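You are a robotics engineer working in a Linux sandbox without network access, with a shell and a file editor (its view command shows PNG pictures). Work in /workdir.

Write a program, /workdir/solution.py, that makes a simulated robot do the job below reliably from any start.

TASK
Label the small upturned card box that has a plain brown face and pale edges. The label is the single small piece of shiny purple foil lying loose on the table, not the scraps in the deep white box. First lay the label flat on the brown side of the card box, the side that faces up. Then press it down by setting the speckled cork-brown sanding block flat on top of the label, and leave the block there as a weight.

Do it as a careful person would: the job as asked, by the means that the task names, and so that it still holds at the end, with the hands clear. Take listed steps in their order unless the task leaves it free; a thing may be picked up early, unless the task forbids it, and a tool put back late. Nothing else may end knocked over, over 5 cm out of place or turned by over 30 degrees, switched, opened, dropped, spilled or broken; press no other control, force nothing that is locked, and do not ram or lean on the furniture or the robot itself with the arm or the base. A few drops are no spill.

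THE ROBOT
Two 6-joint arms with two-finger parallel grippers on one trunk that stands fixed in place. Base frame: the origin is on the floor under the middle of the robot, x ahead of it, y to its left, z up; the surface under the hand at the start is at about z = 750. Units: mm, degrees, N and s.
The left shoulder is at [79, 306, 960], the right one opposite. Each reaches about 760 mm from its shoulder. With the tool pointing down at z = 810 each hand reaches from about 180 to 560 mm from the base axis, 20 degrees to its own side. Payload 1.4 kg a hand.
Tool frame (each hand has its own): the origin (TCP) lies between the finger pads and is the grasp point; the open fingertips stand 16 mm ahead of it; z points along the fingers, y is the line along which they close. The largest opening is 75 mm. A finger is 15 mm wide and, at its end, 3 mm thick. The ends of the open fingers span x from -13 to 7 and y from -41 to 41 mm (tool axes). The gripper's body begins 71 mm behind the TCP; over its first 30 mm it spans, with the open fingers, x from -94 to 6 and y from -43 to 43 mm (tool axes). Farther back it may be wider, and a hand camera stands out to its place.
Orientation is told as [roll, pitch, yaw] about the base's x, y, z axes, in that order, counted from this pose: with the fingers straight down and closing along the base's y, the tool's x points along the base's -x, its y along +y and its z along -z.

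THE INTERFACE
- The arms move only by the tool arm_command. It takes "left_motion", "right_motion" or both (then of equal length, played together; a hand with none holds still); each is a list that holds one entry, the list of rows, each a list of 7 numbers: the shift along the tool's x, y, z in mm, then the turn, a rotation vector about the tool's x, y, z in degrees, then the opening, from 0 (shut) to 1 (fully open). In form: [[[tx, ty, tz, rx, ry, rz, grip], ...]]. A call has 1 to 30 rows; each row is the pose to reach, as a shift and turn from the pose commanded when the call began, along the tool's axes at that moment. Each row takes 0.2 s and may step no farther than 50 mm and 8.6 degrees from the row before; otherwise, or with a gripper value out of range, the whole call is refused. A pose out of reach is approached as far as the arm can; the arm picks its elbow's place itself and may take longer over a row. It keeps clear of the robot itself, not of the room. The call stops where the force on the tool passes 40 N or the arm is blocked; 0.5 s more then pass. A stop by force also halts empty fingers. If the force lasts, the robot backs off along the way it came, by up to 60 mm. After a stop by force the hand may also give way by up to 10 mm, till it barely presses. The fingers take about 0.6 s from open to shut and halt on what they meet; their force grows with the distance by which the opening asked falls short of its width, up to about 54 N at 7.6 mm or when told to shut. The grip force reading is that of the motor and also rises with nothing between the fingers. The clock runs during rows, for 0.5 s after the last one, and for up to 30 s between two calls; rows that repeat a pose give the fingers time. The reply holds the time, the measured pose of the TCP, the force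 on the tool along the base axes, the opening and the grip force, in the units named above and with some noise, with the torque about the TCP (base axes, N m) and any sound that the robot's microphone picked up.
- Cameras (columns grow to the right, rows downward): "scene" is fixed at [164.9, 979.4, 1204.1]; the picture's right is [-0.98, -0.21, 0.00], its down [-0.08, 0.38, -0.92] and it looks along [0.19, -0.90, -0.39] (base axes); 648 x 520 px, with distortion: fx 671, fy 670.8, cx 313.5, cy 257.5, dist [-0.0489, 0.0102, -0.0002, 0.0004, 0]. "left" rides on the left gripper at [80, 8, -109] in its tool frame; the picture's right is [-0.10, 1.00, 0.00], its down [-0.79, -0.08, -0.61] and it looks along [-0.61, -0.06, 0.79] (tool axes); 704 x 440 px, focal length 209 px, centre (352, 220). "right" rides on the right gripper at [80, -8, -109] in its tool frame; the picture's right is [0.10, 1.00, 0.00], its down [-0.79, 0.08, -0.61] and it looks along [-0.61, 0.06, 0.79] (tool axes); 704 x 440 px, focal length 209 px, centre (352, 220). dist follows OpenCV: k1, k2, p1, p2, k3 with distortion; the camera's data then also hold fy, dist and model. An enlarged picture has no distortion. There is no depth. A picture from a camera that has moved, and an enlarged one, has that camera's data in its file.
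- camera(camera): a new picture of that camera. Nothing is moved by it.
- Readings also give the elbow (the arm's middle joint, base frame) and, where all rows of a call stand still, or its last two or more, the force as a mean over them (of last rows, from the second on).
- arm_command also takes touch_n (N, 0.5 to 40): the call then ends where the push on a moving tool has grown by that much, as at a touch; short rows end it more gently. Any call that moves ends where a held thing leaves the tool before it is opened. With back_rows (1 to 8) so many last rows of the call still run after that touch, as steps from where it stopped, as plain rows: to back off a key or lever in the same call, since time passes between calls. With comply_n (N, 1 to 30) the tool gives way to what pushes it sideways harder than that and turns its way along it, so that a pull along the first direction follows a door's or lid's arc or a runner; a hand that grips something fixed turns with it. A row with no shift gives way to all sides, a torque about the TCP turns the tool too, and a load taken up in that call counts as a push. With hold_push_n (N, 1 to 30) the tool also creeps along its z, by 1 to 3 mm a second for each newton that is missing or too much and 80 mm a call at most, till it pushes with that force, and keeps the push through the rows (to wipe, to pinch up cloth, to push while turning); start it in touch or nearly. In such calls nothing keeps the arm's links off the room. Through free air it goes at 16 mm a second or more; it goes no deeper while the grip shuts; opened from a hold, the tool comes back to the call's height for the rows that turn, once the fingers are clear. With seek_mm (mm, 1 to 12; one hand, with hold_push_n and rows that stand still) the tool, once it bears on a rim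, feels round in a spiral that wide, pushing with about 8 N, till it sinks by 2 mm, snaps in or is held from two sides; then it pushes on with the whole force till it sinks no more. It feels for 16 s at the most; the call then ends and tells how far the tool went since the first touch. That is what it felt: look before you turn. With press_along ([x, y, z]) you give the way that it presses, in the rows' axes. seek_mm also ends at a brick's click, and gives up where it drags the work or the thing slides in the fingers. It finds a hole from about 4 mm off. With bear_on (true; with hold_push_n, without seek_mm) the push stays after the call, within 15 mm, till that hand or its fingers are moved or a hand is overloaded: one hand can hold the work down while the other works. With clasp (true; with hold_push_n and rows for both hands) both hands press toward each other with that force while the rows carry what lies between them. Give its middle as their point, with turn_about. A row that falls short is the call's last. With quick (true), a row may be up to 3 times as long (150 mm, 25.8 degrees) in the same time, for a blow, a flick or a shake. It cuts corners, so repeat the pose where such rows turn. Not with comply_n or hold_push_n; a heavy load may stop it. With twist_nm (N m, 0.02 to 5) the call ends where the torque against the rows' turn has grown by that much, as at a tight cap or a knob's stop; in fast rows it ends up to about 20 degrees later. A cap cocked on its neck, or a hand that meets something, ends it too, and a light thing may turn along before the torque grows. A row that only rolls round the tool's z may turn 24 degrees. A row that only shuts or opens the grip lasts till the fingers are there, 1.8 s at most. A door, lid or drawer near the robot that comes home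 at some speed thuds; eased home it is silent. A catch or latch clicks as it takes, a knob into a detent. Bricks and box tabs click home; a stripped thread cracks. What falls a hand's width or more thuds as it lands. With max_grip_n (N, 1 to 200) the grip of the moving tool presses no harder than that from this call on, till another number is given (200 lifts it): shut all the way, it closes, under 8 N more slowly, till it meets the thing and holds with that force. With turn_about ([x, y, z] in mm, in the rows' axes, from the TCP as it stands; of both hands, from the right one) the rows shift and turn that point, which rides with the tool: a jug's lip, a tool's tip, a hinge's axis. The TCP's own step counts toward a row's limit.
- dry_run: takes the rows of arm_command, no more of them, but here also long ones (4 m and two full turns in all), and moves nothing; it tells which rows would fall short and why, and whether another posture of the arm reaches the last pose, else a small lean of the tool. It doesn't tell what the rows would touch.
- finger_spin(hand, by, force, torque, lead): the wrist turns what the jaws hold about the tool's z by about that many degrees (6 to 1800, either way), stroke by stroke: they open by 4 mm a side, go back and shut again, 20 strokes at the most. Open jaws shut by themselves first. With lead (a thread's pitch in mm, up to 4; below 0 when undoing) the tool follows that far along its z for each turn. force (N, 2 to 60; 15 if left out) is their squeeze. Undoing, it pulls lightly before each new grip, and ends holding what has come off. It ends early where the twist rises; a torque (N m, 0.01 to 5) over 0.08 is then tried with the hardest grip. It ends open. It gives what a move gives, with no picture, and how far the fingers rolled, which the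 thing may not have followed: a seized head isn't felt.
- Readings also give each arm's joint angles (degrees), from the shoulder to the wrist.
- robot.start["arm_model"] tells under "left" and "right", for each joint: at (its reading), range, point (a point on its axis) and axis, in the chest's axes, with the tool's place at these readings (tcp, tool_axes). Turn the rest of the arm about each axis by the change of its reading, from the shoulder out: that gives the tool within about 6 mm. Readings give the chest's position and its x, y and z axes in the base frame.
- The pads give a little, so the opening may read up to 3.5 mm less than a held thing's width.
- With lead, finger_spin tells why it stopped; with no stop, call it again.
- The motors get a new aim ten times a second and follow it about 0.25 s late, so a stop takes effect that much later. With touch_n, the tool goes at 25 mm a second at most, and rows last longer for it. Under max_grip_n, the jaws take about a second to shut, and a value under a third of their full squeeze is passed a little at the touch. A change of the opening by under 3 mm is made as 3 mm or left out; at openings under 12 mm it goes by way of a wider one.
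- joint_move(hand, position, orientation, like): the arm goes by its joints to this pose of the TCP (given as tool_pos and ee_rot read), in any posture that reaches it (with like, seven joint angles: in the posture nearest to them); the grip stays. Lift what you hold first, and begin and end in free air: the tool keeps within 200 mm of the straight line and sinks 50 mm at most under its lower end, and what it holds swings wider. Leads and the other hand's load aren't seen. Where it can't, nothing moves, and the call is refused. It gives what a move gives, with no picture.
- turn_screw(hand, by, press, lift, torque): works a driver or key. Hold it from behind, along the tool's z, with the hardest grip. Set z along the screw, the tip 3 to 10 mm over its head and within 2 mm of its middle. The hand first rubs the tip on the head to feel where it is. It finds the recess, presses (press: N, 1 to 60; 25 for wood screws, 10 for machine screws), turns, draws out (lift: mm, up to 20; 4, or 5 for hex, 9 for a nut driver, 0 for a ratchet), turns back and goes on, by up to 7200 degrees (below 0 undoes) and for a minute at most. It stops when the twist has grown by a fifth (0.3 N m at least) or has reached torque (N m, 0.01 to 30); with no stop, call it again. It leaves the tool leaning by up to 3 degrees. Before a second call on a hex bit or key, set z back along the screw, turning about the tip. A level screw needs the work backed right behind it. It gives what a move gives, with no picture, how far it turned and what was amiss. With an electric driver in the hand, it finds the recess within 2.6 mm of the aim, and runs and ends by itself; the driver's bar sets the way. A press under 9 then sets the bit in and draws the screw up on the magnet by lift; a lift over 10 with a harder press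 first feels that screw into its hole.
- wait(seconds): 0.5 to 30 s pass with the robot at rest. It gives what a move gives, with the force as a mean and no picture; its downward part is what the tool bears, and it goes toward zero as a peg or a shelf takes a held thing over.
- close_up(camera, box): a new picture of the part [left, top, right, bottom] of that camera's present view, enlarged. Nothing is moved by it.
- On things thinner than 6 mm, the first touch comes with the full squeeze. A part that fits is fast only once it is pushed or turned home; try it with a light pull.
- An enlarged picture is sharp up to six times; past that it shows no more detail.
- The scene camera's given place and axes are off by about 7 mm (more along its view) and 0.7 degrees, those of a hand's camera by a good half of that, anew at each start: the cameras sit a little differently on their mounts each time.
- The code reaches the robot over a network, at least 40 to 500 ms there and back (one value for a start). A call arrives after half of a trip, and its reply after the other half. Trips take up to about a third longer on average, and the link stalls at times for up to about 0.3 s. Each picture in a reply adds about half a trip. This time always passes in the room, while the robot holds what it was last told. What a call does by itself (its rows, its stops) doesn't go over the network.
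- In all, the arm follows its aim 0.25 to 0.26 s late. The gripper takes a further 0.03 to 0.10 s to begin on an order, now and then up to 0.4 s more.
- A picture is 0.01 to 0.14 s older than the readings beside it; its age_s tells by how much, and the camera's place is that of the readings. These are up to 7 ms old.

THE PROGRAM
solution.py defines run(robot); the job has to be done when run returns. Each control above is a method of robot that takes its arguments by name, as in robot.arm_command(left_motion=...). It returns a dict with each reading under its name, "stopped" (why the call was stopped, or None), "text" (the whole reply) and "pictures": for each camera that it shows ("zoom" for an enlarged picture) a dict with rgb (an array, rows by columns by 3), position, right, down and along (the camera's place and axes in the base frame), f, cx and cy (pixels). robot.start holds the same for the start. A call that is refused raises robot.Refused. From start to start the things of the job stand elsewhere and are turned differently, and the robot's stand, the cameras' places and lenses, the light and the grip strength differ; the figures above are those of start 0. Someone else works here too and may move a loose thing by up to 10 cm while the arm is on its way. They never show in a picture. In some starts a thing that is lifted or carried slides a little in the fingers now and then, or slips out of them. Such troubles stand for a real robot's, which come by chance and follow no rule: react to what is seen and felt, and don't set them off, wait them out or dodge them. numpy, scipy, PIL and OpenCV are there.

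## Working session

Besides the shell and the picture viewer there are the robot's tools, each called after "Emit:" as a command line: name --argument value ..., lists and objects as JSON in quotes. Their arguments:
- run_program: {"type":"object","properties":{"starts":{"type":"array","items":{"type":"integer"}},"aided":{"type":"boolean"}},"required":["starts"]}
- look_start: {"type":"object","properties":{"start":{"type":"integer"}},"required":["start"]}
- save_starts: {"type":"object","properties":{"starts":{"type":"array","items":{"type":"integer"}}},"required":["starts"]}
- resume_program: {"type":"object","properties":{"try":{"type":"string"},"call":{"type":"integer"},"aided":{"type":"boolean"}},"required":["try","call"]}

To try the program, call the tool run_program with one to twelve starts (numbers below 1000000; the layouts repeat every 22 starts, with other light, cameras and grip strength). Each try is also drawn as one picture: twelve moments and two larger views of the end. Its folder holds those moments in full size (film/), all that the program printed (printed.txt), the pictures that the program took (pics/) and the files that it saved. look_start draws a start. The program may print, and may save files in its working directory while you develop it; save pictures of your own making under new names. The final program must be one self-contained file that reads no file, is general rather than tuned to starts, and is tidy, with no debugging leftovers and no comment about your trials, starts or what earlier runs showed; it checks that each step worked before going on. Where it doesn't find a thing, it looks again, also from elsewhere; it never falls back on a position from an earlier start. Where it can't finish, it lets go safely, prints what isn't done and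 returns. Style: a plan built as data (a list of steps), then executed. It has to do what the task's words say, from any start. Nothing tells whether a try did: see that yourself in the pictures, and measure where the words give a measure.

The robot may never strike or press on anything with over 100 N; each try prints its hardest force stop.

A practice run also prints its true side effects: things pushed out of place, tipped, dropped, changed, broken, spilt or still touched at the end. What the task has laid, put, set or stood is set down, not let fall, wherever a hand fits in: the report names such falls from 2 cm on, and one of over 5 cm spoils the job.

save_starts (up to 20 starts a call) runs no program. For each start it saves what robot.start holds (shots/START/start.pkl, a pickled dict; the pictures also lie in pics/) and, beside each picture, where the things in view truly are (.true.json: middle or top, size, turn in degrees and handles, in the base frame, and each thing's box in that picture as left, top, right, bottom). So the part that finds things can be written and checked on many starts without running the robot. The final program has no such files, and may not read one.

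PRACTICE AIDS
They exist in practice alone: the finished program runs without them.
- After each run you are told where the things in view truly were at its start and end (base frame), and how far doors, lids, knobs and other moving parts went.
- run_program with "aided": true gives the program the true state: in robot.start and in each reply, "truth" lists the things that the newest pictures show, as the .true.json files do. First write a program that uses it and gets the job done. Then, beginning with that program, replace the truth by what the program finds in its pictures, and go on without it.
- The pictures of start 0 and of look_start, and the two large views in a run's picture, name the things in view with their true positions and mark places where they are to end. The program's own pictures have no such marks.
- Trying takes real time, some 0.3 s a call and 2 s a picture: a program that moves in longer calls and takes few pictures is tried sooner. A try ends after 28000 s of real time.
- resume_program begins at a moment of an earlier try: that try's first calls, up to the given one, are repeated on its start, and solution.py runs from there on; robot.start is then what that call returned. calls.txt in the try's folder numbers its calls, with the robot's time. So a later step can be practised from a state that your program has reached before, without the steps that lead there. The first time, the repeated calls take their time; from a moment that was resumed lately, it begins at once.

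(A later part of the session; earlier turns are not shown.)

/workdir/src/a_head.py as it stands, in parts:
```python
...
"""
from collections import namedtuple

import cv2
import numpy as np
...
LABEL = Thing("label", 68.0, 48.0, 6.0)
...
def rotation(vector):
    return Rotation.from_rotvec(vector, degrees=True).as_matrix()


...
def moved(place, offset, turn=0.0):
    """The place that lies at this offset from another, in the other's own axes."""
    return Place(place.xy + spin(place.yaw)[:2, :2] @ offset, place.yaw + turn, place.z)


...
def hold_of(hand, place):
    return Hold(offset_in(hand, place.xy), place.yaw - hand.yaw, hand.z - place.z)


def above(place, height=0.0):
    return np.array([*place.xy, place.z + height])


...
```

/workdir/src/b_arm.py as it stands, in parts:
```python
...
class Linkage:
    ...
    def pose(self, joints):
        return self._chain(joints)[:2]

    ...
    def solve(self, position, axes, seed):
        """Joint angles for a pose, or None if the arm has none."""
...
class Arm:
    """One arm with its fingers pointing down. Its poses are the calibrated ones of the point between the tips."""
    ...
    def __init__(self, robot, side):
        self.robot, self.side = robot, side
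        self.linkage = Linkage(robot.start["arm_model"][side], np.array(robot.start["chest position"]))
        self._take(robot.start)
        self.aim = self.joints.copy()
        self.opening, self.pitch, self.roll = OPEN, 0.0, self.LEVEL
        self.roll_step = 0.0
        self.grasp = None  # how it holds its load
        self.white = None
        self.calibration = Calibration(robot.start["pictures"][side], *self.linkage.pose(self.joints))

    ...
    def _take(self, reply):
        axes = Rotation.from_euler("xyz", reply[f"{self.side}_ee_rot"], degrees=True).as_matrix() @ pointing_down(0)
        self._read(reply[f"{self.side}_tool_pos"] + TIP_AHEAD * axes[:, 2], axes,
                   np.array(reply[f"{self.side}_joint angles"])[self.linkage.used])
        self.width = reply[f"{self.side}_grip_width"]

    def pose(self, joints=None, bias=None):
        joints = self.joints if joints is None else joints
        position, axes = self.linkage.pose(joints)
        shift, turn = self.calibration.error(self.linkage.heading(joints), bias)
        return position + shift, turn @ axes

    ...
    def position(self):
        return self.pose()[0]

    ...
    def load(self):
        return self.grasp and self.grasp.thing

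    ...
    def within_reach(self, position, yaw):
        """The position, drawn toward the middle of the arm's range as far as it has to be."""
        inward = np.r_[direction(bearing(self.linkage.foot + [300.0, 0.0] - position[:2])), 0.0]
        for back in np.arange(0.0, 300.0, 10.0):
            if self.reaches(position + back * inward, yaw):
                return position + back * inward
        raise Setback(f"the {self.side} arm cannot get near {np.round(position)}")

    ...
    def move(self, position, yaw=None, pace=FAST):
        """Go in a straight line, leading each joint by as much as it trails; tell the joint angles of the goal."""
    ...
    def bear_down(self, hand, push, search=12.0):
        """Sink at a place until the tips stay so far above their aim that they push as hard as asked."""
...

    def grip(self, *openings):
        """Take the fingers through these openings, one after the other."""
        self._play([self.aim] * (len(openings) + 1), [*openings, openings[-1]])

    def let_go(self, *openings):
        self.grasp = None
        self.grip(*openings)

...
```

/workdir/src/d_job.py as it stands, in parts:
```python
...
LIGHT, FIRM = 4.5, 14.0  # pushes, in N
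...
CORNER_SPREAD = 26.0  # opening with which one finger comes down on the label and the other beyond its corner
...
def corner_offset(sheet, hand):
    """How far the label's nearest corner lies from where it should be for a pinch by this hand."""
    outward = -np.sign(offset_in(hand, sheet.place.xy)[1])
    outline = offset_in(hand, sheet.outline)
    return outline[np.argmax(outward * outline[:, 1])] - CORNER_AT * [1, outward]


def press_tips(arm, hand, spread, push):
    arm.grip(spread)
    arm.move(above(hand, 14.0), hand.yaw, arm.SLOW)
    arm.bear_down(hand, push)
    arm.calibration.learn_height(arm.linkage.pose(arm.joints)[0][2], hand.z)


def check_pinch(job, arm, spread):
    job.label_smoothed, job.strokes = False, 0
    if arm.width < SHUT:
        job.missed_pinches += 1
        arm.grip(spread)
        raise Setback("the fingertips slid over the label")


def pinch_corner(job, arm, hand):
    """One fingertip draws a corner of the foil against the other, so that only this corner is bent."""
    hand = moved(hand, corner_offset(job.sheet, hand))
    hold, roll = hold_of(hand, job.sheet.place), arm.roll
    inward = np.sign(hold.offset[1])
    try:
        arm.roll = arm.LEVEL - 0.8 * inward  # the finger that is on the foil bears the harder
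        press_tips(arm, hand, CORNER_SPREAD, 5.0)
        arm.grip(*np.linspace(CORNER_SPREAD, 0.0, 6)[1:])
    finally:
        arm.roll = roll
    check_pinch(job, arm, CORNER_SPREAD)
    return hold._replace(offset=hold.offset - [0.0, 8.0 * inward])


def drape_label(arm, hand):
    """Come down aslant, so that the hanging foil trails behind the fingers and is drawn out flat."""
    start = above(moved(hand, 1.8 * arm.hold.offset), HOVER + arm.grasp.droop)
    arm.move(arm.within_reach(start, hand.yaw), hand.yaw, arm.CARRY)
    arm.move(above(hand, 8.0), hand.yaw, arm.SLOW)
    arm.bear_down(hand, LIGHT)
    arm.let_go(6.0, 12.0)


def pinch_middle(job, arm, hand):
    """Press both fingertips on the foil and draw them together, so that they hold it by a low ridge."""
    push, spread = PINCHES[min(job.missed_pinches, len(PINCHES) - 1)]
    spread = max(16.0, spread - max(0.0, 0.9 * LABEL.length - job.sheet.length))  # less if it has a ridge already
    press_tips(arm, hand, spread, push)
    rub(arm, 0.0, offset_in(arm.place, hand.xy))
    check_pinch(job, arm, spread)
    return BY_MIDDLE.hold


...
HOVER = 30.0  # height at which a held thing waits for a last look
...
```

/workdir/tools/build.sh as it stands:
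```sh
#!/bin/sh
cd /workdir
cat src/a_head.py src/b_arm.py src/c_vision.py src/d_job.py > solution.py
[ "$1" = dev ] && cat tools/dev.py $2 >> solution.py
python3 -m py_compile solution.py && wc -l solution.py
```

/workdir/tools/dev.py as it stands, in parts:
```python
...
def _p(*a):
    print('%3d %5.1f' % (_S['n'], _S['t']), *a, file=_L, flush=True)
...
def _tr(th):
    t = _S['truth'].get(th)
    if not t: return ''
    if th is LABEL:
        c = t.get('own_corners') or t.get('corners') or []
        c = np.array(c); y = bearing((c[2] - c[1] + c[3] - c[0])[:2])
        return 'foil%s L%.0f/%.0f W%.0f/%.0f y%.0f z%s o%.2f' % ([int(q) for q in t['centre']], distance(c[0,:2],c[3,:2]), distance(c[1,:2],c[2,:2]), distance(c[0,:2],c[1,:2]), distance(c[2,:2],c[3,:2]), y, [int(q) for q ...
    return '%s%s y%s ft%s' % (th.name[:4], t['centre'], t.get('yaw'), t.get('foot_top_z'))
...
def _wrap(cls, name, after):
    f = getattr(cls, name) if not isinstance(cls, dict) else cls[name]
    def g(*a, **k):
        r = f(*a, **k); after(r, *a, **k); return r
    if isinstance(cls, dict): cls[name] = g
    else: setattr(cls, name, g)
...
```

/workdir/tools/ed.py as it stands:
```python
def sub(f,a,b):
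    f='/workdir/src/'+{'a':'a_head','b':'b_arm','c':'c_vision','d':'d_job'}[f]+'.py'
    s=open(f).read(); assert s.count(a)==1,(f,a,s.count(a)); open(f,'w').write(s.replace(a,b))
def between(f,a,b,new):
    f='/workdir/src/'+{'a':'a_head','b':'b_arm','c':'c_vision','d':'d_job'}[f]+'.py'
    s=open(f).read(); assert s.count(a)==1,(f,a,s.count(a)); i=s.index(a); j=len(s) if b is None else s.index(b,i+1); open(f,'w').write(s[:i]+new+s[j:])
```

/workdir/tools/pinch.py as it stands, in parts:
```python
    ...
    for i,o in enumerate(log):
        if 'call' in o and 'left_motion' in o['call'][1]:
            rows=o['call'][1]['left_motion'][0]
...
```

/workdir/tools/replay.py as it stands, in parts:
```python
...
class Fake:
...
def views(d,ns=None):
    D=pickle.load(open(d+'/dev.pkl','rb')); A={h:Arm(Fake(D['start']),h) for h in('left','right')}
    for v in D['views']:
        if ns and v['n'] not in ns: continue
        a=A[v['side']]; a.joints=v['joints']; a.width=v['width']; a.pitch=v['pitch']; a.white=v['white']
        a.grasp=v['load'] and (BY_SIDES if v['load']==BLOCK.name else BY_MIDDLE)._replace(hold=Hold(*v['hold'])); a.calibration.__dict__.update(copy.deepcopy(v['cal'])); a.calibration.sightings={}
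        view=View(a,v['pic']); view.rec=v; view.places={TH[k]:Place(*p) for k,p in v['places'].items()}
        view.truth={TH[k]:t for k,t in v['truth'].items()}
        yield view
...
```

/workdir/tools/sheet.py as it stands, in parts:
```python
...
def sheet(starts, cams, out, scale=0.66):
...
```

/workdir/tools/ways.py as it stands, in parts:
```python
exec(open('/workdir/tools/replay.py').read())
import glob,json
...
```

View /workdir/view/a.png

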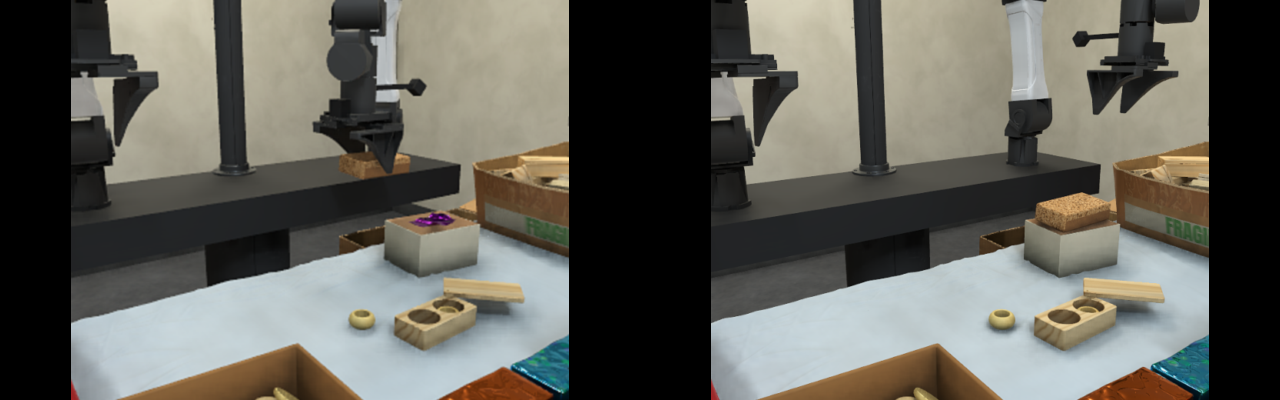

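```bash
cd /workdir; mkdir -p src_v5; cp src/* src_v5/; PYTHONPATH=tools python3 - <<'E'
from ed import *
sub('a','from collections import namedtuple\n','from collections import namedtuple\nfrom contextlib import contextmanager\n')
sub('b','''    def grip(self, *openings):''','''    @contextmanager
    def bearing_on(self, finger):
        """For a while, bear the harder on the left (1) or right (-1) finger."""
        roll, self.roll = self.roll, self.LEVEL - 0.8 * finger
        try:
            yield
        finally:
            self.roll = roll

    def grip(self, *openings):''')
between('d','def pinch_corner(','def pinch_middle(','''def pinch_corner(job, arm, hand):
    """One fingertip draws a corner of the foil against the other, so that only this corner is bent."""
    hand = moved(hand, corner_offset(job.sheet, hand))
    hold = hold_of(hand, job.sheet.place)
    inner = np.sign(hold.offset[1])
    with arm.bearing_on(inner):
        press_tips(arm, hand, CORNER_SPREAD, 5.0)
        arm.grip(*np.linspace(CORNER_SPREAD, 0.0, 6)[1:])
    check_pinch(job, arm, CORNER_SPREAD)
    return hold._replace(offset=hold.offset - [0.0, 8.0 * inner])


def drape_label(arm, hand):
    """Come down aslant, so that the hanging foil trails behind the fingers; then stroke its bent corner flat."""
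    inner = np.sign(arm.hold.offset[1])
    hand = moved(hand, (0.0, -10.0 * inner))  # the stroke takes the label back by as much
    start = above(moved(hand, 1.8 * arm.hold.offset), HOVER + arm.grasp.droop)
    arm.move(arm.within_reach(start, hand.yaw), hand.yaw, arm.CARRY)
    arm.move(above(hand, 8.0), hand.yaw, arm.SLOW)
    arm.bear_down(hand, LIGHT)
    arm.let_go(6.0, 14.0)
    with arm.bearing_on(inner):
        arm.move(above(arm.place, 22.0), pace=arm.SLOW)
        hand = moved(hand._replace(xy=arm.position[:2]), (0.0, 18.0 * inner))
        arm.move(above(hand, 20.0), hand.yaw, arm.SLOW)
        arm.bear_down(hand, 7.0)
        arm.grip(19.0, 24.0, 29.0, 34.0, 39.0)


''')
E
cat >> tools/dev.py <<'E'
_wrap(Arm, 'let_go', lambda r, a, *o: o[-1] < 20 and _p('#### LETGO', _tr(LABEL)))
E
sh tools/build.sh dev; grep -n "lay the label\|smooth" runs/050_start6[67]/dev.txt | cut -c1-80
```

```text
1448 solution.py
runs/050_start66/dev.txt:25: 16  36.4 ===== lay the label on the box
runs/050_start66/dev.txt:41: 29  60.0 ===== smooth the label out
runs/050_start67/dev.txt:25: 16  30.6 ===== lay the label on the box
runs/050_start67/dev.txt:42: 30  60.7 ===== smooth the label out
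runs/050_start67/dev.txt:82: 67 136.5 ===== smooth the label out
```

Emit:
run_program --starts '[67,68,69,72,74,75]' --aided true

```text
start 67: the program ran to its end; ended at 211 s after 100 calls; force stops 0; side effects: none; picture: runs/051_start67/film.png
truly, at the start (base frame, mm): offcut of foil middle [325.0, -45.0, 754.0], its own corners [[283.0, -39.0, 761.0], [306.0, -81.0, 754.0], [367.0, -50.0, 756.0], [342.0, -9.0, 760.0]], 100% lying open; upturned card box middle [336.0, 166.0, 784.0], turned 174.0 degrees; sanding block middle [395.0, -168.0, 765.0], turned 115.0 degrees; swivel lid middle [497.0, 93.0, 780.0], turned to 128.7 degrees (shut 0.0, open 135.0); wooden pot middle [498.0, 28.0, 761.0], turned -80.0 degrees; wooden pot middle [440.0, -62.0, 758.0], turned -50.0 degrees; wooden box middle [500.0, 5.0, 763.0], turned -86.0 degrees; wooden box middle [319.0, 380.0, 846.0], turned 159.0 degrees; swivel lid middle [323.0, 396.0, 851.0], turned to -0.0 degrees (shut 0.0, open 135.0); free end of the tape middle [283.0, -428.0, 828.0], slid to 0.0 (shut 0.0, open 45.0); wooden pot lid middle [557.0, -238.0, 782.0], turned -108.0 degrees; tape roll middle [367.0, -426.0, 808.0], turned to 0.0 degrees (shut 0.0, open 360.0); wooden pot middle [555.0, -259.0, 779.0], turned -115.0 degrees; swivel lid middle [447.0, 406.0, 866.0], turned to -0.0 degrees (shut 0.0, open 135.0); wooden box middle [447.0, 406.0, 849.0], turned -157.0 degrees; swivel lid middle [256.0, 412.0, 810.0], turned to -0.0 degrees (shut 0.0, open 135.0)
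truly, at the end (base frame, mm): upturned card box middle [336.0, 166.0, 784.0], turned 174.0 degrees; sanding block middle [344.0, 174.0, 834.0], turned 88.0 degrees; wooden box middle [319.0, 380.0, 846.0], turned 159.0 degrees; swivel lid middle [323.0, 396.0, 851.0], turned to -0.0 degrees (shut 0.0, open 135.0); free end of the tape middle [283.0, -428.0, 828.0], slid to 0.0 (shut 0.0, open 45.0); swivel lid middle [256.0, 412.0, 810.0], turned to -0.0 degrees (shut 0.0, open 135.0); wooden box middle [257.0, 428.0, 809.0], turned 169.0 degrees; swivel lid middle [311.0, 514.0, 881.0], turned to 0.0 degrees (shut 0.0, open 135.0); wooden box middle [306.0, 473.0, 827.0], turned -82.0 degrees; wooden box middle [259.0, 462.0, 809.0], turned 173.0 degrees; wooden box middle [311.0, 514.0, 864.0], turned -130.0 degrees; tape roll middle [367.0, -426.0, 808.0], turned to 0.0 degrees (shut 0.0, open 360.0); swivel lid middle [447.0, 406.0, 866.0], turned to -0.0 degrees (shut 0.0, open 135.0); wooden box middle [447.0, 406.0, 849.0], turned -157.0 degrees; swivel lid middle [425.0, 470.0, 865.0], turned to -0.0 degrees (shut 0.0, open 135.0); red tape dispenser middle [355.0, -426.0, 798.0], turned -89.0 degrees
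truly, parts that move: swivel lid turns from 0 (shut) to 135 (open) degrees: 128.7 at the start, 128.7 to 128.7 on the way, 128.7 at the end; swivel lid turns from 0 (shut) to 135 (open) degrees: -0 at the start, -0 to -0 on the way, -0 at the end; free end of the tape slides from 0 (shut) to 45 (open) mm: 0 at the start, 0 to 0 on the way, 0 at the end; tape roll turns from 0 (shut) to 360 (open) degrees: 0 at the start, 0 to 0 on the way, 0 at the end; swivel lid turns from 0 (shut) to 135 (open) degrees: -0 at the start, -0 to -0 on the way, -0 at the end; swivel lid turns from 0 (shut) to 135 (open) degrees: -0 at the start, -0 to -0 on the way, -0 at the end; swivel lid turns from 0 (shut) to 135 (open) degrees: 128.7 at the start, 128.7 to 128.7 on the way, 128.7 at the end; swivel lid turns from 0 (shut) to 135 (open) degrees: -0 at the start, -0 to -0 on the way, -0 at the end
Done: the label lies on the box, under the sanding block.

start 68: the program ran to its end; ended at 241 s after 139 calls; force stops 0; side effects: none; picture: runs/051_start68/film.png
truly, at the start (base frame, mm): offcut of foil middle [375.0, 155.0, 754.0], its own corners [[333.0, 161.0, 761.0], [356.0, 119.0, 754.0], [417.0, 150.0, 756.0], [392.0, 191.0, 760.0]], 100% lying open; upturned card box middle [433.0, 331.0, 784.0], turned 101.0 degrees; sanding block middle [450.0, -41.0, 765.0], turned -135.0 degrees; free end of the tape middle [333.0, -228.0, 828.0], slid to 0.0 (shut 0.0, open 45.0); swivel lid middle [548.0, 293.0, 780.0], turned to 128.7 degrees (shut 0.0, open 135.0); wooden box middle [369.0, 580.0, 846.0], turned 159.0 degrees; swivel lid middle [373.0, 596.0, 851.0], turned to -0.0 degrees (shut 0.0, open 135.0); wooden pot middle [548.0, 228.0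, 761.0], turned -80.0 degrees; tape roll middle [417.0, -226.0, 808.0], turned to 0.0 degrees (shut 0.0, open 360.0); wooden box middle [550.0, 205.0, 763.0], turned -86.0 degrees; wooden pot middle [490.0, 138.0, 758.0], turned -50.0 degrees; red tape dispenser middle [405.0, -226.0, 798.0], turned -89.0 degrees; swivel lid middle [306.0, 612.0, 810.0], turned to -0.0 degrees (shut 0.0, open 135.0); swivel lid middle [497.0, 606.0, 866.0], turned to -0.0 degrees (shut 0.0, open 135.0); wooden box middle [410.0, 627.0, 823.0], turned -70.0 degrees; wooden box middle [307.0, 628.0, 809.0], turned 169.0 degrees
truly, at the end (base frame, mm): upturned card box middle [433.0, 331.0, 784.0], turned 101.0 degrees; sanding block middle [441.0, 329.0, 834.0], turned -158.0 degrees; free end of the tape middle [333.0, -228.0, 828.0], slid to 0.0 (shut 0.0, open 45.0); red gift box lid middle [386.0, -416.0, 783.0], turned -93.0 degrees; tape roll middle [417.0, -226.0, 808.0], turned to 0.0 degrees (shut 0.0, open 360.0); small patterned box middle [382.0, -297.0, 758.0], turned -92.0 degrees; red tape dispenser middle [405.0, -226.0, 798.0], turned -89.0 degrees; wooden box middle [369.0, 580.0, 846.0], turned 159.0 degrees; ball of spoilt foil middle [549.0, -306.0, 910.0], turned 98.0 degrees; swivel lid middle [373.0, 596.0, 851.0], turned to -0.0 degrees (shut 0.0, open 135.0); swivel lid middle [548.0, 293.0, 780.0], turned to 128.7 degrees (shut 0.0, open 135.0); wooden box middle [410.0, 627.0, 823.0], turned -70.0 degrees; swivel lid middle [497.0, 606.0, 866.0], turned to -0.0 degrees (shut 0.0, open 135.0); wooden box middle [497.0, 606.0, 849.0], turned -157.0 degrees; wooden box middle [356.0, 673.0, 827.0], turned -82.0 degrees; wooden pot middle [490.0, 138.0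, 758.0], turned -50.0 degrees
truly, parts that move: free end of the tape slides from 0 (shut) to 45 (open) mm: 0 at the start, 0 to 0 on the way, 0 at the end; swivel lid turns from 0 (shut) to 135 (open) degrees: 128.7 at the start, 128.7 to 128.7 on the way, 128.7 at the end; swivel lid turns from 0 (shut) to 135 (open) degrees: -0 at the start, -0 to -0 on the way, -0 at the end; tape roll turns from 0 (shut) to 360 (open) degrees: 0 at the start, 0 to 0 on the way, 0 at the end; swivel lid turns from 0 (shut) to 135 (open) degrees: -0 at the start, -0 to -0 on the way, -0 at the end; swivel lid turns from 0 (shut) to 135 (open) degrees: -0 at the start, -0 to -0 on the way, -0 at the end; swivel lid turns from 0 (shut) to 135 (open) degrees: 128.7 at the start, -0 to 128.7 on the way, 128.7 at the end; swivel lid turns from 0 (shut) to 135 (open) degrees: 0 at the start, 0 to 0 on the way, 0 at the end
bring the block within reach: the right arm was stopped: stopped in row 7 (right hand): the held thing left the tool; the commanded pose is now the measured one
recover: the sanding block is not in the hand
Done: the label lies on the box, under the sanding block.

start 69: the program ran to its end; ended at 156 s after 84 calls; force stops 0; side effects: none; picture: runs/051_start69/film.png
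truly, at the start (base frame, mm): offcut of foil middle [425.0, 105.0, 754.0], its own corners [[383.0, 111.0, 761.0], [406.0, 69.0, 754.0], [467.0, 100.0, 756.0], [442.0, 141.0, 760.0]], 100% lying open; upturned card box middle [443.0, 364.0, 784.0], turned 34.0 degrees; sanding block middle [474.0, -93.0, 765.0], turned -74.0 degrees; wooden pot middle [540.0, 88.0, 758.0], turned -50.0 degrees; free end of the tape middle [383.0, -278.0, 828.0], slid to 0.0 (shut 0.0, open 45.0); swivel lid middle [598.0, 243.0, 780.0], turned to 128.7 degrees (shut 0.0, open 135.0); wooden pot middle [598.0, 178.0, 761.0], turned -80.0 degrees; wooden box middle [600.0, 155.0, 763.0], turned -86.0 degrees; wooden box middle [419.0, 530.0, 846.0], turned 159.0 degrees; swivel lid middle [423.0, 546.0, 851.0], turned to -0.0 degrees (shut 0.0, open 135.0); tape roll middle [467.0, -276.0, 808.0], turned to 0.0 degrees (shut 0.0, open 360.0); red tape dispenser middle [455.0, -276.0, 798.0], turned -89.0 degrees; swivel lid middle [356.0, 562.0, 810.0], turned to -0.0 degrees (shut 0.0, open 135.0); swivel lid middle [440.0, 537.0, 779.0], turned to 0.0 degrees (shut 0.0, open 135.0); wooden box middle [357.0, 578.0, 809.0], turned 169.0 degrees; wooden box middle [441.0, 554.0, 779.0], turned -5.0 degrees
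truly, at the end (base frame, mm): upturned card box middle [443.0, 364.0, 784.0], turned 34.0 degrees; sanding block middle [443.0, 362.0, 834.0], turned -45.0 degrees; free end of the tape middle [383.0, -278.0, 828.0], slid to 0.0 (shut 0.0, open 45.0); tape roll middle [467.0, -276.0, 808.0], turned to 0.0 degrees (shut 0.0, open 360.0); small patterned box middle [432.0, -347.0, 758.0], turned -92.0 degrees; wooden box middle [419.0, 530.0, 846.0], turned 159.0 degrees; red tape dispenser middle [455.0, -276.0, 798.0], turned -89.0 degrees; red gift box lid middle [436.0, -466.0, 783.0], turned -93.0 degrees; swivel lid middle [423.0, 546.0, 851.0], turned to -0.0 degrees (shut 0.0, open 135.0); swivel lid middle [440.0, 537.0, 779.0], turned to 0.0 degrees (shut 0.0, open 135.0); wooden box middle [441.0, 554.0, 779.0], turned -5.0 degrees; offcut of foil middle [611.0, -416.0, 933.0], its own corners [[572.0, -377.0, 920.0], [599.0, -471.0, 932.0], [652.0, -455.0, 946.0], [626.0, -363.0, 927.0]], 100% lying open; swivel lid middle [547.0, 556.0, 866.0], turned to -0.0 degrees (shut 0.0, open 135.0); wooden box middle [547.0, 556.0, 849.0], turned -157.0 degrees; swivel lid middle [598.0, 243.0, 780.0], turned to 128.7 degrees (shut 0.0, open 135.0); swivel lid middle [544.0, 553.0, 785.0], turned to 0.0 degrees (shut 0.0, open 135.0)
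truly, parts that move: free end of the tape slides from 0 (shut) to 45 (open) mm: 0 at the start, 0 to 0 on the way, 0 at the end; swivel lid turns from 0 (shut) to 135 (open) degrees: 128.7 at the start, 128.7 to 128.7 on the way, 128.7 at the end; swivel lid turns from 0 (shut) to 135 (open) degrees: -0 at the start, -0 to -0 on the way, -0 at the end; tape roll turns from 0 (shut) to 360 (open) degrees: 0 at the start, 0 to 0 on the way, 0 at the end; swivel lid turns from 0 (shut) to 135 (open) degrees: -0 at the start, -0 to -0 on the way, -0 at the end; swivel lid turns from 0 (shut) to 135 (open) degrees: 0 at the start, 0 to 0 on the way, 0 at the end; swivel lid turns from 0 (shut) to 135 (open) degrees: -0 at the start, -0 to -0 on the way, -0 at the end; swivel lid turns from 0 (shut) to 135 (open) degrees: 0 at the start, 0 to 0 on the way, 0 at the end
bring the block within reach: the sanding block has gone from under the hand
Done: the label lies on the box, under the sanding block.

start 72: the program ran to its end; ended at 192 s after 99 calls; force stops 0; side effects: none; picture: runs/051_start72/film.png
truly, at the start (base frame, mm): offcut of foil middle [375.0, 55.0, 754.0], its own corners [[333.0, 61.0, 761.0], [356.0, 19.0, 754.0], [417.0, 50.0, 756.0], [392.0, 91.0, 760.0]], 100% lying open; upturned card box middle [331.0, 193.0, 784.0], turned -100.0 degrees; sanding block middle [356.0, -131.0, 765.0], turned -11.0 degrees; wooden box middle [369.0, 480.0, 846.0], turned 159.0 degrees; swivel lid middle [373.0, 496.0, 851.0], turned to -0.0 degrees (shut 0.0, open 135.0); free end of the tape middle [333.0, -328.0, 828.0], slid to 0.0 (shut 0.0, open 45.0); swivel lid middle [547.0, 193.0, 780.0], turned to 128.7 degrees (shut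 0.0, open 135.0); wooden pot middle [490.0, 38.0, 758.0], turned -50.0 degrees; wooden pot middle [548.0, 128.0, 761.0], turned -80.0 degrees; swivel lid middle [306.0, 512.0, 810.0], turned to -0.0 degrees (shut 0.0, open 135.0); wooden box middle [550.0, 105.0, 763.0], turned -86.0 degrees; tape roll middle [417.0, -326.0, 808.0], turned to 0.0 degrees (shut 0.0, open 360.0); swivel lid middle [497.0, 506.0, 866.0], turned to -0.0 degrees (shut 0.0, open 135.0); wooden box middle [307.0, 528.0, 809.0], turned 169.0 degrees; wooden box middle [410.0, 527.0, 823.0], turned -70.0 degrees; red tape dispenser middle [405.0, -326.0, 798.0], turned -89.0 degrees
truly, at the end (base frame, mm): upturned card box middle [394.0, 204.0, 784.0], turned -102.0 degrees; sanding block middle [392.0, 204.0, 834.0], turned 7.0 degrees; free end of the tape middle [333.0, -328.0, 828.0], slid to 0.0 (shut 0.0, open 45.0); wooden box middle [369.0, 480.0, 846.0], turned 159.0 degrees; swivel lid middle [373.0, 496.0, 851.0], turned to -0.0 degrees (shut 0.0, open 135.0); tape roll middle [417.0, -326.0, 808.0], turned to 0.0 degrees (shut 0.0, open 360.0); red tape dispenser middle [405.0, -326.0, 798.0], turned -89.0 degrees; wooden box middle [307.0, 528.0, 809.0], turned 169.0 degrees; small patterned box middle [382.0, -397.0, 758.0], turned -92.0 degrees; swivel lid middle [308.0, 546.0, 809.0], turned to 0.0 degrees (shut 0.0, open 135.0); wooden box middle [410.0, 527.0, 823.0], turned -70.0 degrees; wooden box middle [309.0, 562.0, 809.0], turned 173.0 degrees; swivel lid middle [340.0, 571.0, 827.0], turned to -0.0 degrees (shut 0.0, open 135.0); wooden box middle [356.0, 573.0, 827.0], turned -82.0 degrees; red gift box lid middle [386.0, -516.0, 783.0], turned -93.0 degrees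; swivel lid middle [497.0, 506.0, 866.0], turned to -0.0 degrees (shut 0.0, open 135.0)
truly, parts that move: swivel lid turns from 0 (shut) to 135 (open) degrees: -0 at the start, -0 to -0 on the way, -0 at the end; free end of the tape slides from 0 (shut) to 45 (open) mm: 0 at the start, 0 to 0 on the way, 0 at the end; swivel lid turns from 0 (shut) to 135 (open) degrees: 128.7 at the start, 128.7 to 128.7 on the way, 128.7 at the end; swivel lid turns from 0 (shut) to 135 (open) degrees: -0 at the start, -0 to -0 on the way, -0 at the end; tape roll turns from 0 (shut) to 360 (open) degrees: 0 at the start, 0 to 0 on the way, 0 at the end; swivel lid turns from 0 (shut) to 135 (open) degrees: -0 at the start, -0 to -0 on the way, -0 at the end; swivel lid turns from 0 (shut) to 135 (open) degrees: 128.7 at the start, -0 to 128.7 on the way, 128.7 at the end; swivel lid turns from 0 (shut) to 135 (open) degrees: 0 at the start, 0 to 0 on the way, 0 at the end
Done: the label lies on the box, under the sanding block.

start 74: the program ran to its end; ended at 130 s after 75 calls; force stops 0; side effects: none; picture: runs/051_start74/film.png
truly, at the start (base frame, mm): offcut of foil middle [425.0, 205.0, 754.0], its own corners [[383.0, 211.0, 761.0], [406.0, 169.0, 754.0], [467.0, 200.0, 756.0], [442.0, 241.0, 760.0]], 100% lying open; upturned card box middle [437.0, 332.0, 784.0], turned -3.0 degrees; sanding block middle [432.0, 104.0, 765.0], turned 85.0 degrees; free end of the tape middle [383.0, -178.0, 828.0], slid to 0.0 (shut 0.0, open 45.0); wooden box middle [419.0, 630.0, 846.0], turned 159.0 degrees; swivel lid middle [423.0, 646.0, 851.0], turned to -0.0 degrees (shut 0.0, open 135.0); swivel lid middle [356.0, 662.0, 810.0],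 turned to -0.0 degrees (shut 0.0, open 135.0); wooden box middle [357.0, 678.0, 809.0], turned 169.0 degrees; tape roll middle [467.0, -176.0, 808.0], turned to 0.0 degrees (shut 0.0, open 360.0); swivel lid middle [358.0, 696.0, 809.0], turned to 0.0 degrees (shut 0.0, open 135.0); red tape dispenser middle [455.0, -176.0, 798.0], turned -89.0 degrees; wooden box middle [460.0, 677.0, 823.0], turned -70.0 degrees; wooden box middle [359.0, 712.0, 809.0], turned 173.0 degrees; swivel lid middle [390.0, 721.0, 827.0], turned to -0.0 degrees (shut 0.0, open 135.0); wooden box middle [406.0, 723.0, 827.0], turned -82.0 degrees; swivel lid middle [598.0, 343.0, 780.0], turned to 128.7 degrees (shut 0.0, open 135.0)
truly, at the end (base frame, mm): upturned card box middle [436.0, 340.0, 784.0], turned -1.0 degrees; sanding block middle [435.0, 329.0, 834.0], turned 87.0 degrees; free end of the tape middle [383.0, -178.0, 828.0], slid to 0.0 (shut 0.0, open 45.0); red gift box lid middle [436.0, -366.0, 783.0], turned -93.0 degrees; small patterned box middle [432.0, -247.0, 758.0], turned -92.0 degrees; tape roll middle [467.0, -176.0, 808.0], turned to 0.0 degrees (shut 0.0, open 360.0); red tape dispenser middle [455.0, -176.0, 798.0], turned -89.0 degrees; offcut of foil middle [611.0, -316.0, 933.0], its own corners [[572.0, -277.0, 920.0], [599.0, -371.0, 932.0], [652.0, -355.0, 946.0], [626.0, -263.0, 927.0]], 100% lying open; lattice lid middle [465.0, -569.0, 784.0], turned to -0.0 degrees (shut 0.0, open 100.0); lattice incense box middle [465.0, -568.0, 765.0], turned -5.0 degrees; ball of spoilt foil middle [649.0, -352.0, 910.0], turned -27.0 degrees; wooden pot middle [540.0, 188.0, 758.0], turned -50.0 degrees; offcut of foil middle [653.0, -385.0, 932.0],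 its own corners [[603.0, -369.0, 933.0], [619.0, -421.0, 938.0], [703.0, -399.0, 938.0], [687.0, -348.0, 932.0]], 100% lying open; swivel lid middle [598.0, 343.0, 780.0], turned to 128.7 degrees (shut 0.0, open 135.0); wooden pot middle [598.0, 278.0, 761.0], turned -80.0 degrees; wooden box middle [600.0, 255.0, 763.0], turned -86.0 degrees
truly, parts that move: free end of the tape slides from 0 (shut) to 45 (open) mm: 0 at the start, 0 to 0 on the way, 0 at the end; swivel lid turns from 0 (shut) to 135 (open) degrees: -0 at the start, -0 to -0 on the way, -0 at the end; swivel lid turns from 0 (shut) to 135 (open) degrees: -0 at the start, -0 to -0 on the way, -0 at the end; tape roll turns from 0 (shut) to 360 (open) degrees: 0 at the start, 0 to 0 on the way, 0 at the end; swivel lid turns from 0 (shut) to 135 (open) degrees: 0 at the start, 0 to 0 on the way, 0 at the end; swivel lid turns from 0 (shut) to 135 (open) degrees: -0 at the start, -0 to -0 on the way, -0 at the end; swivel lid turns from 0 (shut) to 135 (open) degrees: 128.7 at the start, 128.7 to 128.7 on the way, 128.7 at the end; swivel lid turns from 0 (shut) to 135 (open) degrees: -0 at the start, -0 to -0 on the way, -0 at the end
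Done: the label lies on the box, under the sanding block.

start 75: the program ran to its end; ended at 118 s after 67 calls; force stops 0; side effects: none; picture: runs/051_start75/film.png
truly, at the start (base frame, mm): offcut of foil middle [325.0, 205.0, 754.0], its own corners [[283.0, 211.0, 761.0], [306.0, 169.0, 754.0], [367.0, 200.0, 756.0], [342.0, 241.0, 760.0]], 100% lying open; upturned card box middle [356.0, 365.0, 784.0], turned 0.0 degrees; sanding block middle [440.0, 97.0, 765.0], turned 10.0 degrees; free end of the tape middle [283.0, -178.0, 828.0], slid to 0.0 (shut 0.0, open 45.0); wooden pot middle [440.0, 188.0, 758.0], turned -50.0 degrees; tape roll middle [367.0, -176.0, 808.0], turned to 0.0 degrees (shut 0.0, open 360.0); red tape dispenser middle [355.0, -176.0, 798.0], turned -88.0 degrees; wooden box middle [319.0, 630.0, 846.0], turned 159.0 degrees; swivel lid middle [497.0, 343.0, 780.0], turned to 128.7 degrees (shut 0.0, open 135.0); swivel lid middle [323.0, 646.0, 851.0], turned to -0.0 degrees (shut 0.0, open 135.0); swivel lid middle [256.0, 662.0, 810.0], turned to -0.0 degrees (shut 0.0, open 135.0); wooden pot middle [498.0, 278.0, 761.0], turned -80.0 degrees; wooden pot lid middle [557.0, 13.0, 782.0], turned -108.0 degrees; wooden pot middle [555.0, -9.0, 779.0], turned -115.0 degrees; wooden box middle [500.0, 255.0, 763.0], turned -86.0 degrees; wooden pot lid middle [553.0, -42.0, 774.0], turned -87.0 degrees
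truly, at the end (base frame, mm): upturned card box middle [356.0, 365.0, 784.0], turned 0.0 degrees; sanding block middle [346.0, 366.0, 834.0], turned -83.0 degrees; red gift box lid middle [336.0, -366.0, 783.0], turned -93.0 degrees; free end of the tape middle [283.0, -178.0, 828.0], slid to 0.0 (shut 0.0, open 45.0); small patterned box middle [332.0, -247.0, 758.0], turned -92.0 degrees; offcut of foil middle [512.0, -316.0, 933.0], its own corners [[472.0, -277.0, 920.0], [499.0, -371.0, 932.0], [552.0, -355.0, 946.0], [526.0, -263.0, 927.0]], 100% lying open; tape roll middle [367.0, -176.0, 808.0], turned to 0.0 degrees (shut 0.0, open 360.0); ball of spoilt foil middle [499.0, -256.0, 910.0], turned 98.0 degrees; red tape dispenser middle [355.0, -176.0, 798.0], turned -88.0 degrees; ball of spoilt foil middle [549.0, -352.0, 910.0], turned -27.0 degrees; offcut of foil middle [553.0, -385.0, 932.0], its own corners [[503.0, -369.0, 933.0], [519.0, -421.0, 938.0], [603.0, -398.0, 938.0], [587.0, -348.0, 932.0]], 100% lying open; ball of spoilt foil middle [548.0, -243.0, 910.0], turned 51.0 degrees; swivel lid middle [497.0, 343.0, 780.0], turned to 128.7 degrees (shut 0.0, open 135.0); lattice lid middle [365.0, -568.0, 784.0], turned to -0.0 degrees (shut 0.0, open 100.0); wooden pot middle [440.0, 188.0, 758.0], turned -50.0 degrees; ball of spoilt foil middle [576.0, -393.0, 911.0], turned 114.0 degrees
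truly, parts that move: free end of the tape slides from 0 (shut) to 45 (open) mm: 0 at the start, 0 to 0 on the way, 0 at the end; tape roll turns from 0 (shut) to 360 (open) degrees: 0 at the start, 0 to 0 on the way, 0 at the end; swivel lid turns from 0 (shut) to 135 (open) degrees: 128.7 at the start, 128.7 to 128.7 on the way, 128.7 at the end; swivel lid turns from 0 (shut) to 135 (open) degrees: -0 at the start, -0 to -0 on the way, -0 at the end; swivel lid turns from 0 (shut) to 135 (open) degrees: -0 at the start, -0 to -0 on the way, -0 at the end; swivel lid turns from 0 (shut) to 135 (open) degrees: 128.7 at the start, 128.7 to 128.7 on the way, 128.7 at the end; lattice lid turns from 0 (shut) to 100 (open) degrees: -0 at the start, -0 to -0 on the way, -0 at the end
Done: the label lies on the box, under the sanding block.
```

```bash
cd /workdir; cat > tools/s3.sh <<'E'
for d in "$@"; do echo "--- $d"; grep -E "####|Trace|Error" $d/dev.txt | sed -E 's/^ *[0-9]+ +[0-9.]+ #+//; s/foil//; s/Setback//; s/ card\[.*ft\[(.*)\]$/ ft \1/; s/ sand\[.*//; s/ out.*push/ push/' | grep -vE "withdrawn| pick \[| set  |smoo" | cut -c1-100 | uniq; done
E
sh tools/s3.sh runs/051*; python3 tools/lastlabel.py runs/051_start*
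```

```text
--- runs/051_start67
 DOWN c3 [-2.5 13.2] h5 push5 F5 p0 rel30
 SHUT w1.1 [331, -40, 754] L57/67 W47/42 y32 z[11, 4, 6, 0] o1.00
 LETGO [338, 173, 822] L57/68 W47/42 y86 z[11, 4, 6, 0] o1.00
 DOWN c3 [  1.2  17.3] h0 push7 F8 p0 rel61
 lay  [341, 167, 822] L58/67 W48/42 y86 z[8, 5, 6, 0] o1.00 
 END t210 [341, 166, 819] L59/70 W50/43 y86 z[0, 0, 0, 0] o1.00 ft 819.0, 849.0
--- runs/051_start68
 DOWN c3 [-2.2 12.7] h4 push5 F5 p0 rel2
 SHUT w1.7 [380, 159, 754] L56/68 W48/44 y33 z[4, 1, 0, 9] o1.00
 LETGO [440, 330, 822] L59/68 W48/44 y19 z[3, 1, 0, 8] o1.00
 DOWN c3 [-3.5 15.9] h14 push7 F6 p0 rel-40
 lay  [441, 333, 822] L68/66 W48/49 y20 z[1, 10, 0, 3] o1.00 
!!!!! bring the block within reach ('the right arm was stopped: stopped in row 7 (right hand): the h
 DOWN c1 [ 22.8  32.8] h9 push4 F8 p0 rel-73
 END t241 [440, 333, 819] L68/70 W50/50 y21 z[0, 0, 0, 0] o1.00 ft 819.0, 849.0
--- runs/051_start69
 DOWN c3 [-8.5 13.4] h5 push5 F6 p0 rel3
 SHUT w0.9 [430, 110, 754] L58/69 W48/39 y32 z[0, 10, 8, 1] o1.00
 LETGO [439, 369, 824] L57/69 W47/42 y129 z[1, 10, 6, 0] o1.00
 DOWN c3 [-6.1  9.3] h4 push7 F10 p0 rel63
 lay  [442, 365, 821] L61/69 W48/44 y131 z[3, 6, 4, 0] o1.00 
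!!!!! bring the block within reach ('the sanding block has gone from under the hand') [442, 365, 821
 END t156 [442, 365, 819] L60/70 W50/45 y132 z[0, 0, 0, 0] o1.00 ft 819.0, 849.0
--- runs/051_start72
 DOWN c1 [ 2.5 -0.5] h5 push5 F4 p0 rel26
 SHUT w1.2 [369, 52, 752] L66/57 W43/47 y32 z[1, 0, 7, 12] o1.00
 LETGO [393, 205, 822] L66/59 W42/48 y-4 z[1, 0, 11, 12] o1.00
 DOWN c1 [  4.7  15.2] h1 push7 F6 p0 rel-40
 lay  [391, 206, 821] L66/59 W43/48 y-5 z[1, 0, 7, 12] o1.00 
 END t191 [391, 205, 819] L70/59 W43/50 y-4 z[0, 0, 0, 0] o1.00 ft 819.0, 849.0
--- runs/051_start74
 RESYNC [ 468.9  343.8  887.4] [ 508.5  360.4  889. ] ang2.0
 RESYNC [ 491.4  325.9  885. ] [ 474.8  326.9  889. ] ang3.6
 RESYNC [ 468.5  181.5  865.7] [ 476.1  187.4  864. ] ang1.8
 RESYNC [ 436.6  229.2  872.3] [ 453.8  223.4  864. ] ang4.5
 DOWN c3 [-2.7  9.9] h8 push5 F7 p0 rel-12
 SHUT w1.0 [426, 220, 761] L51/67 W43/37 y6 z[2, 23, 7, 0] o0.83
 LETGO [431, 341, 824] L52/69 W47/36 y74 z[0, 9, 14, 3] o0.93
 DOWN c3 [-11.7  16.1] h8 push7 F6 p0 rel32
 lay  [430, 336, 821] L53/68 W48/42 y79 z[2, 5, 0, 0] o1.00 
 END t130 [430, 336, 819] L52/70 W49/42 y79 z[0, 0, 0, 0] o1.00 ft 819.0, 849.0
--- runs/051_start75
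 DOWN c1 [ 3.4  1.7] h5 push5 F9 p0 rel11
 SHUT w1.2 [320, 202, 754] L66/55 W43/48 y32 z[2, 0, 13, 11] o1.00
 LETGO [361, 360, 823] L67/56 W43/48 y95 z[3, 0, 12, 11] o1.00
 DOWN c1 [ 9.5  6.3] h0 push7 F8 p0 rel36
 lay  [350, 365, 822] L66/56 W44/47 y98 z[6, 0, 8, 11] o1.00 
 END t118 [350, 364, 819] L69/57 W44/50 y98 z[0, 0, 0, 0] o1.00 ft 819.0, 849.0
```

View /workdir/view/a.png

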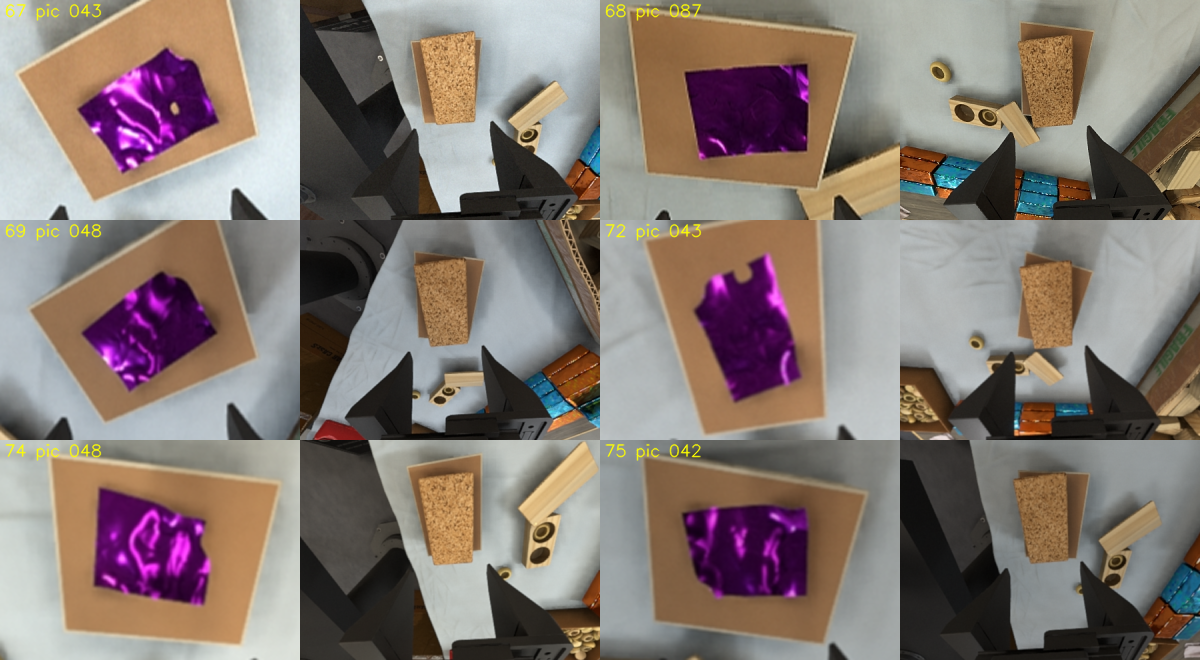

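```bash
cd /workdir; cat > /tmp/rs.py <<'E'
exec(open('/workdir/tools/replay.py').read())
D=pickle.load(open(sys.argv[1]+'/dev.pkl','rb')); a=Arm(Fake(D['start']),'left'); K=a.linkage
print(np.array(D['start']['arm_model']['left']['range'])[K.used].T)
p,R=K.pose(a.joints); p=p-16*R[:,2]; q=a.joints.copy(); prev=None
for i,o in enumerate(D['log'][:int(sys.argv[2])]):
    for t in o.get('truth') or []:
        if t['name']==  'upturned card box' and t['centre']!=prev: prev=t['centre']; print(i,'box',prev,t['yaw'])
    if 'call' in o and 'left_motion' in o['call'][1]:
        r=np.array(o['call'][1]['left_motion'][0][-1]); p=p+R@r[:3]; R=R@rotation(r[3:6]); q=K.solve(p+16*R[:,2],R,q); a._take(o)
        if i<12: print(i,'cmd',q,'is-cmd',a.joints-q,len(o['call'][1]['left_motion'][0]),o['text'][o['text'].find('chest axes'):][70:200].replace('\n',' '))
E
python3 /tmp/rs.py runs/051_start74 30
```

```text
[[-148.  -88.    2.  -88.    2. -118.]
 [ 173.  118.  175.   88.  178.  118.]]
0 box [437.0, 332.0, 784.0] -3.0
3 cmd [-5.8 51.1 50.9 84.8 90.   2. ] is-cmd [-0.3 -1.1  1.1 -2.4  0.4 -0.2] 9 
5 cmd [-2.8 53.6 46.2 87.5 91.3  0.3] is-cmd [-0.3 -0.9  0.8 -5.9 -0.3  0.3] 3 
7 cmd [ 16.   56.4  46.8  86.4  88.9   0.1] is-cmd [-0.2 -1.   1.1 -5.1  0.2  0.2] 7 
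9 cmd [11.4 45.9 63.6 78.  90.9 -3.6] is-cmd [-0.   0.8 -0.5  0.4 -0.3  0. ] 3 
10 box [437.0, 333.0, 784.0] -2.0
10 cmd [12.  51.9 74.  58.6 90.5 -2.8] is-cmd [-0.2 -0.6 -0.4  0.5  0.  -0.1] 7 
12 box [436.0, 340.0, 784.0] -1.0
```

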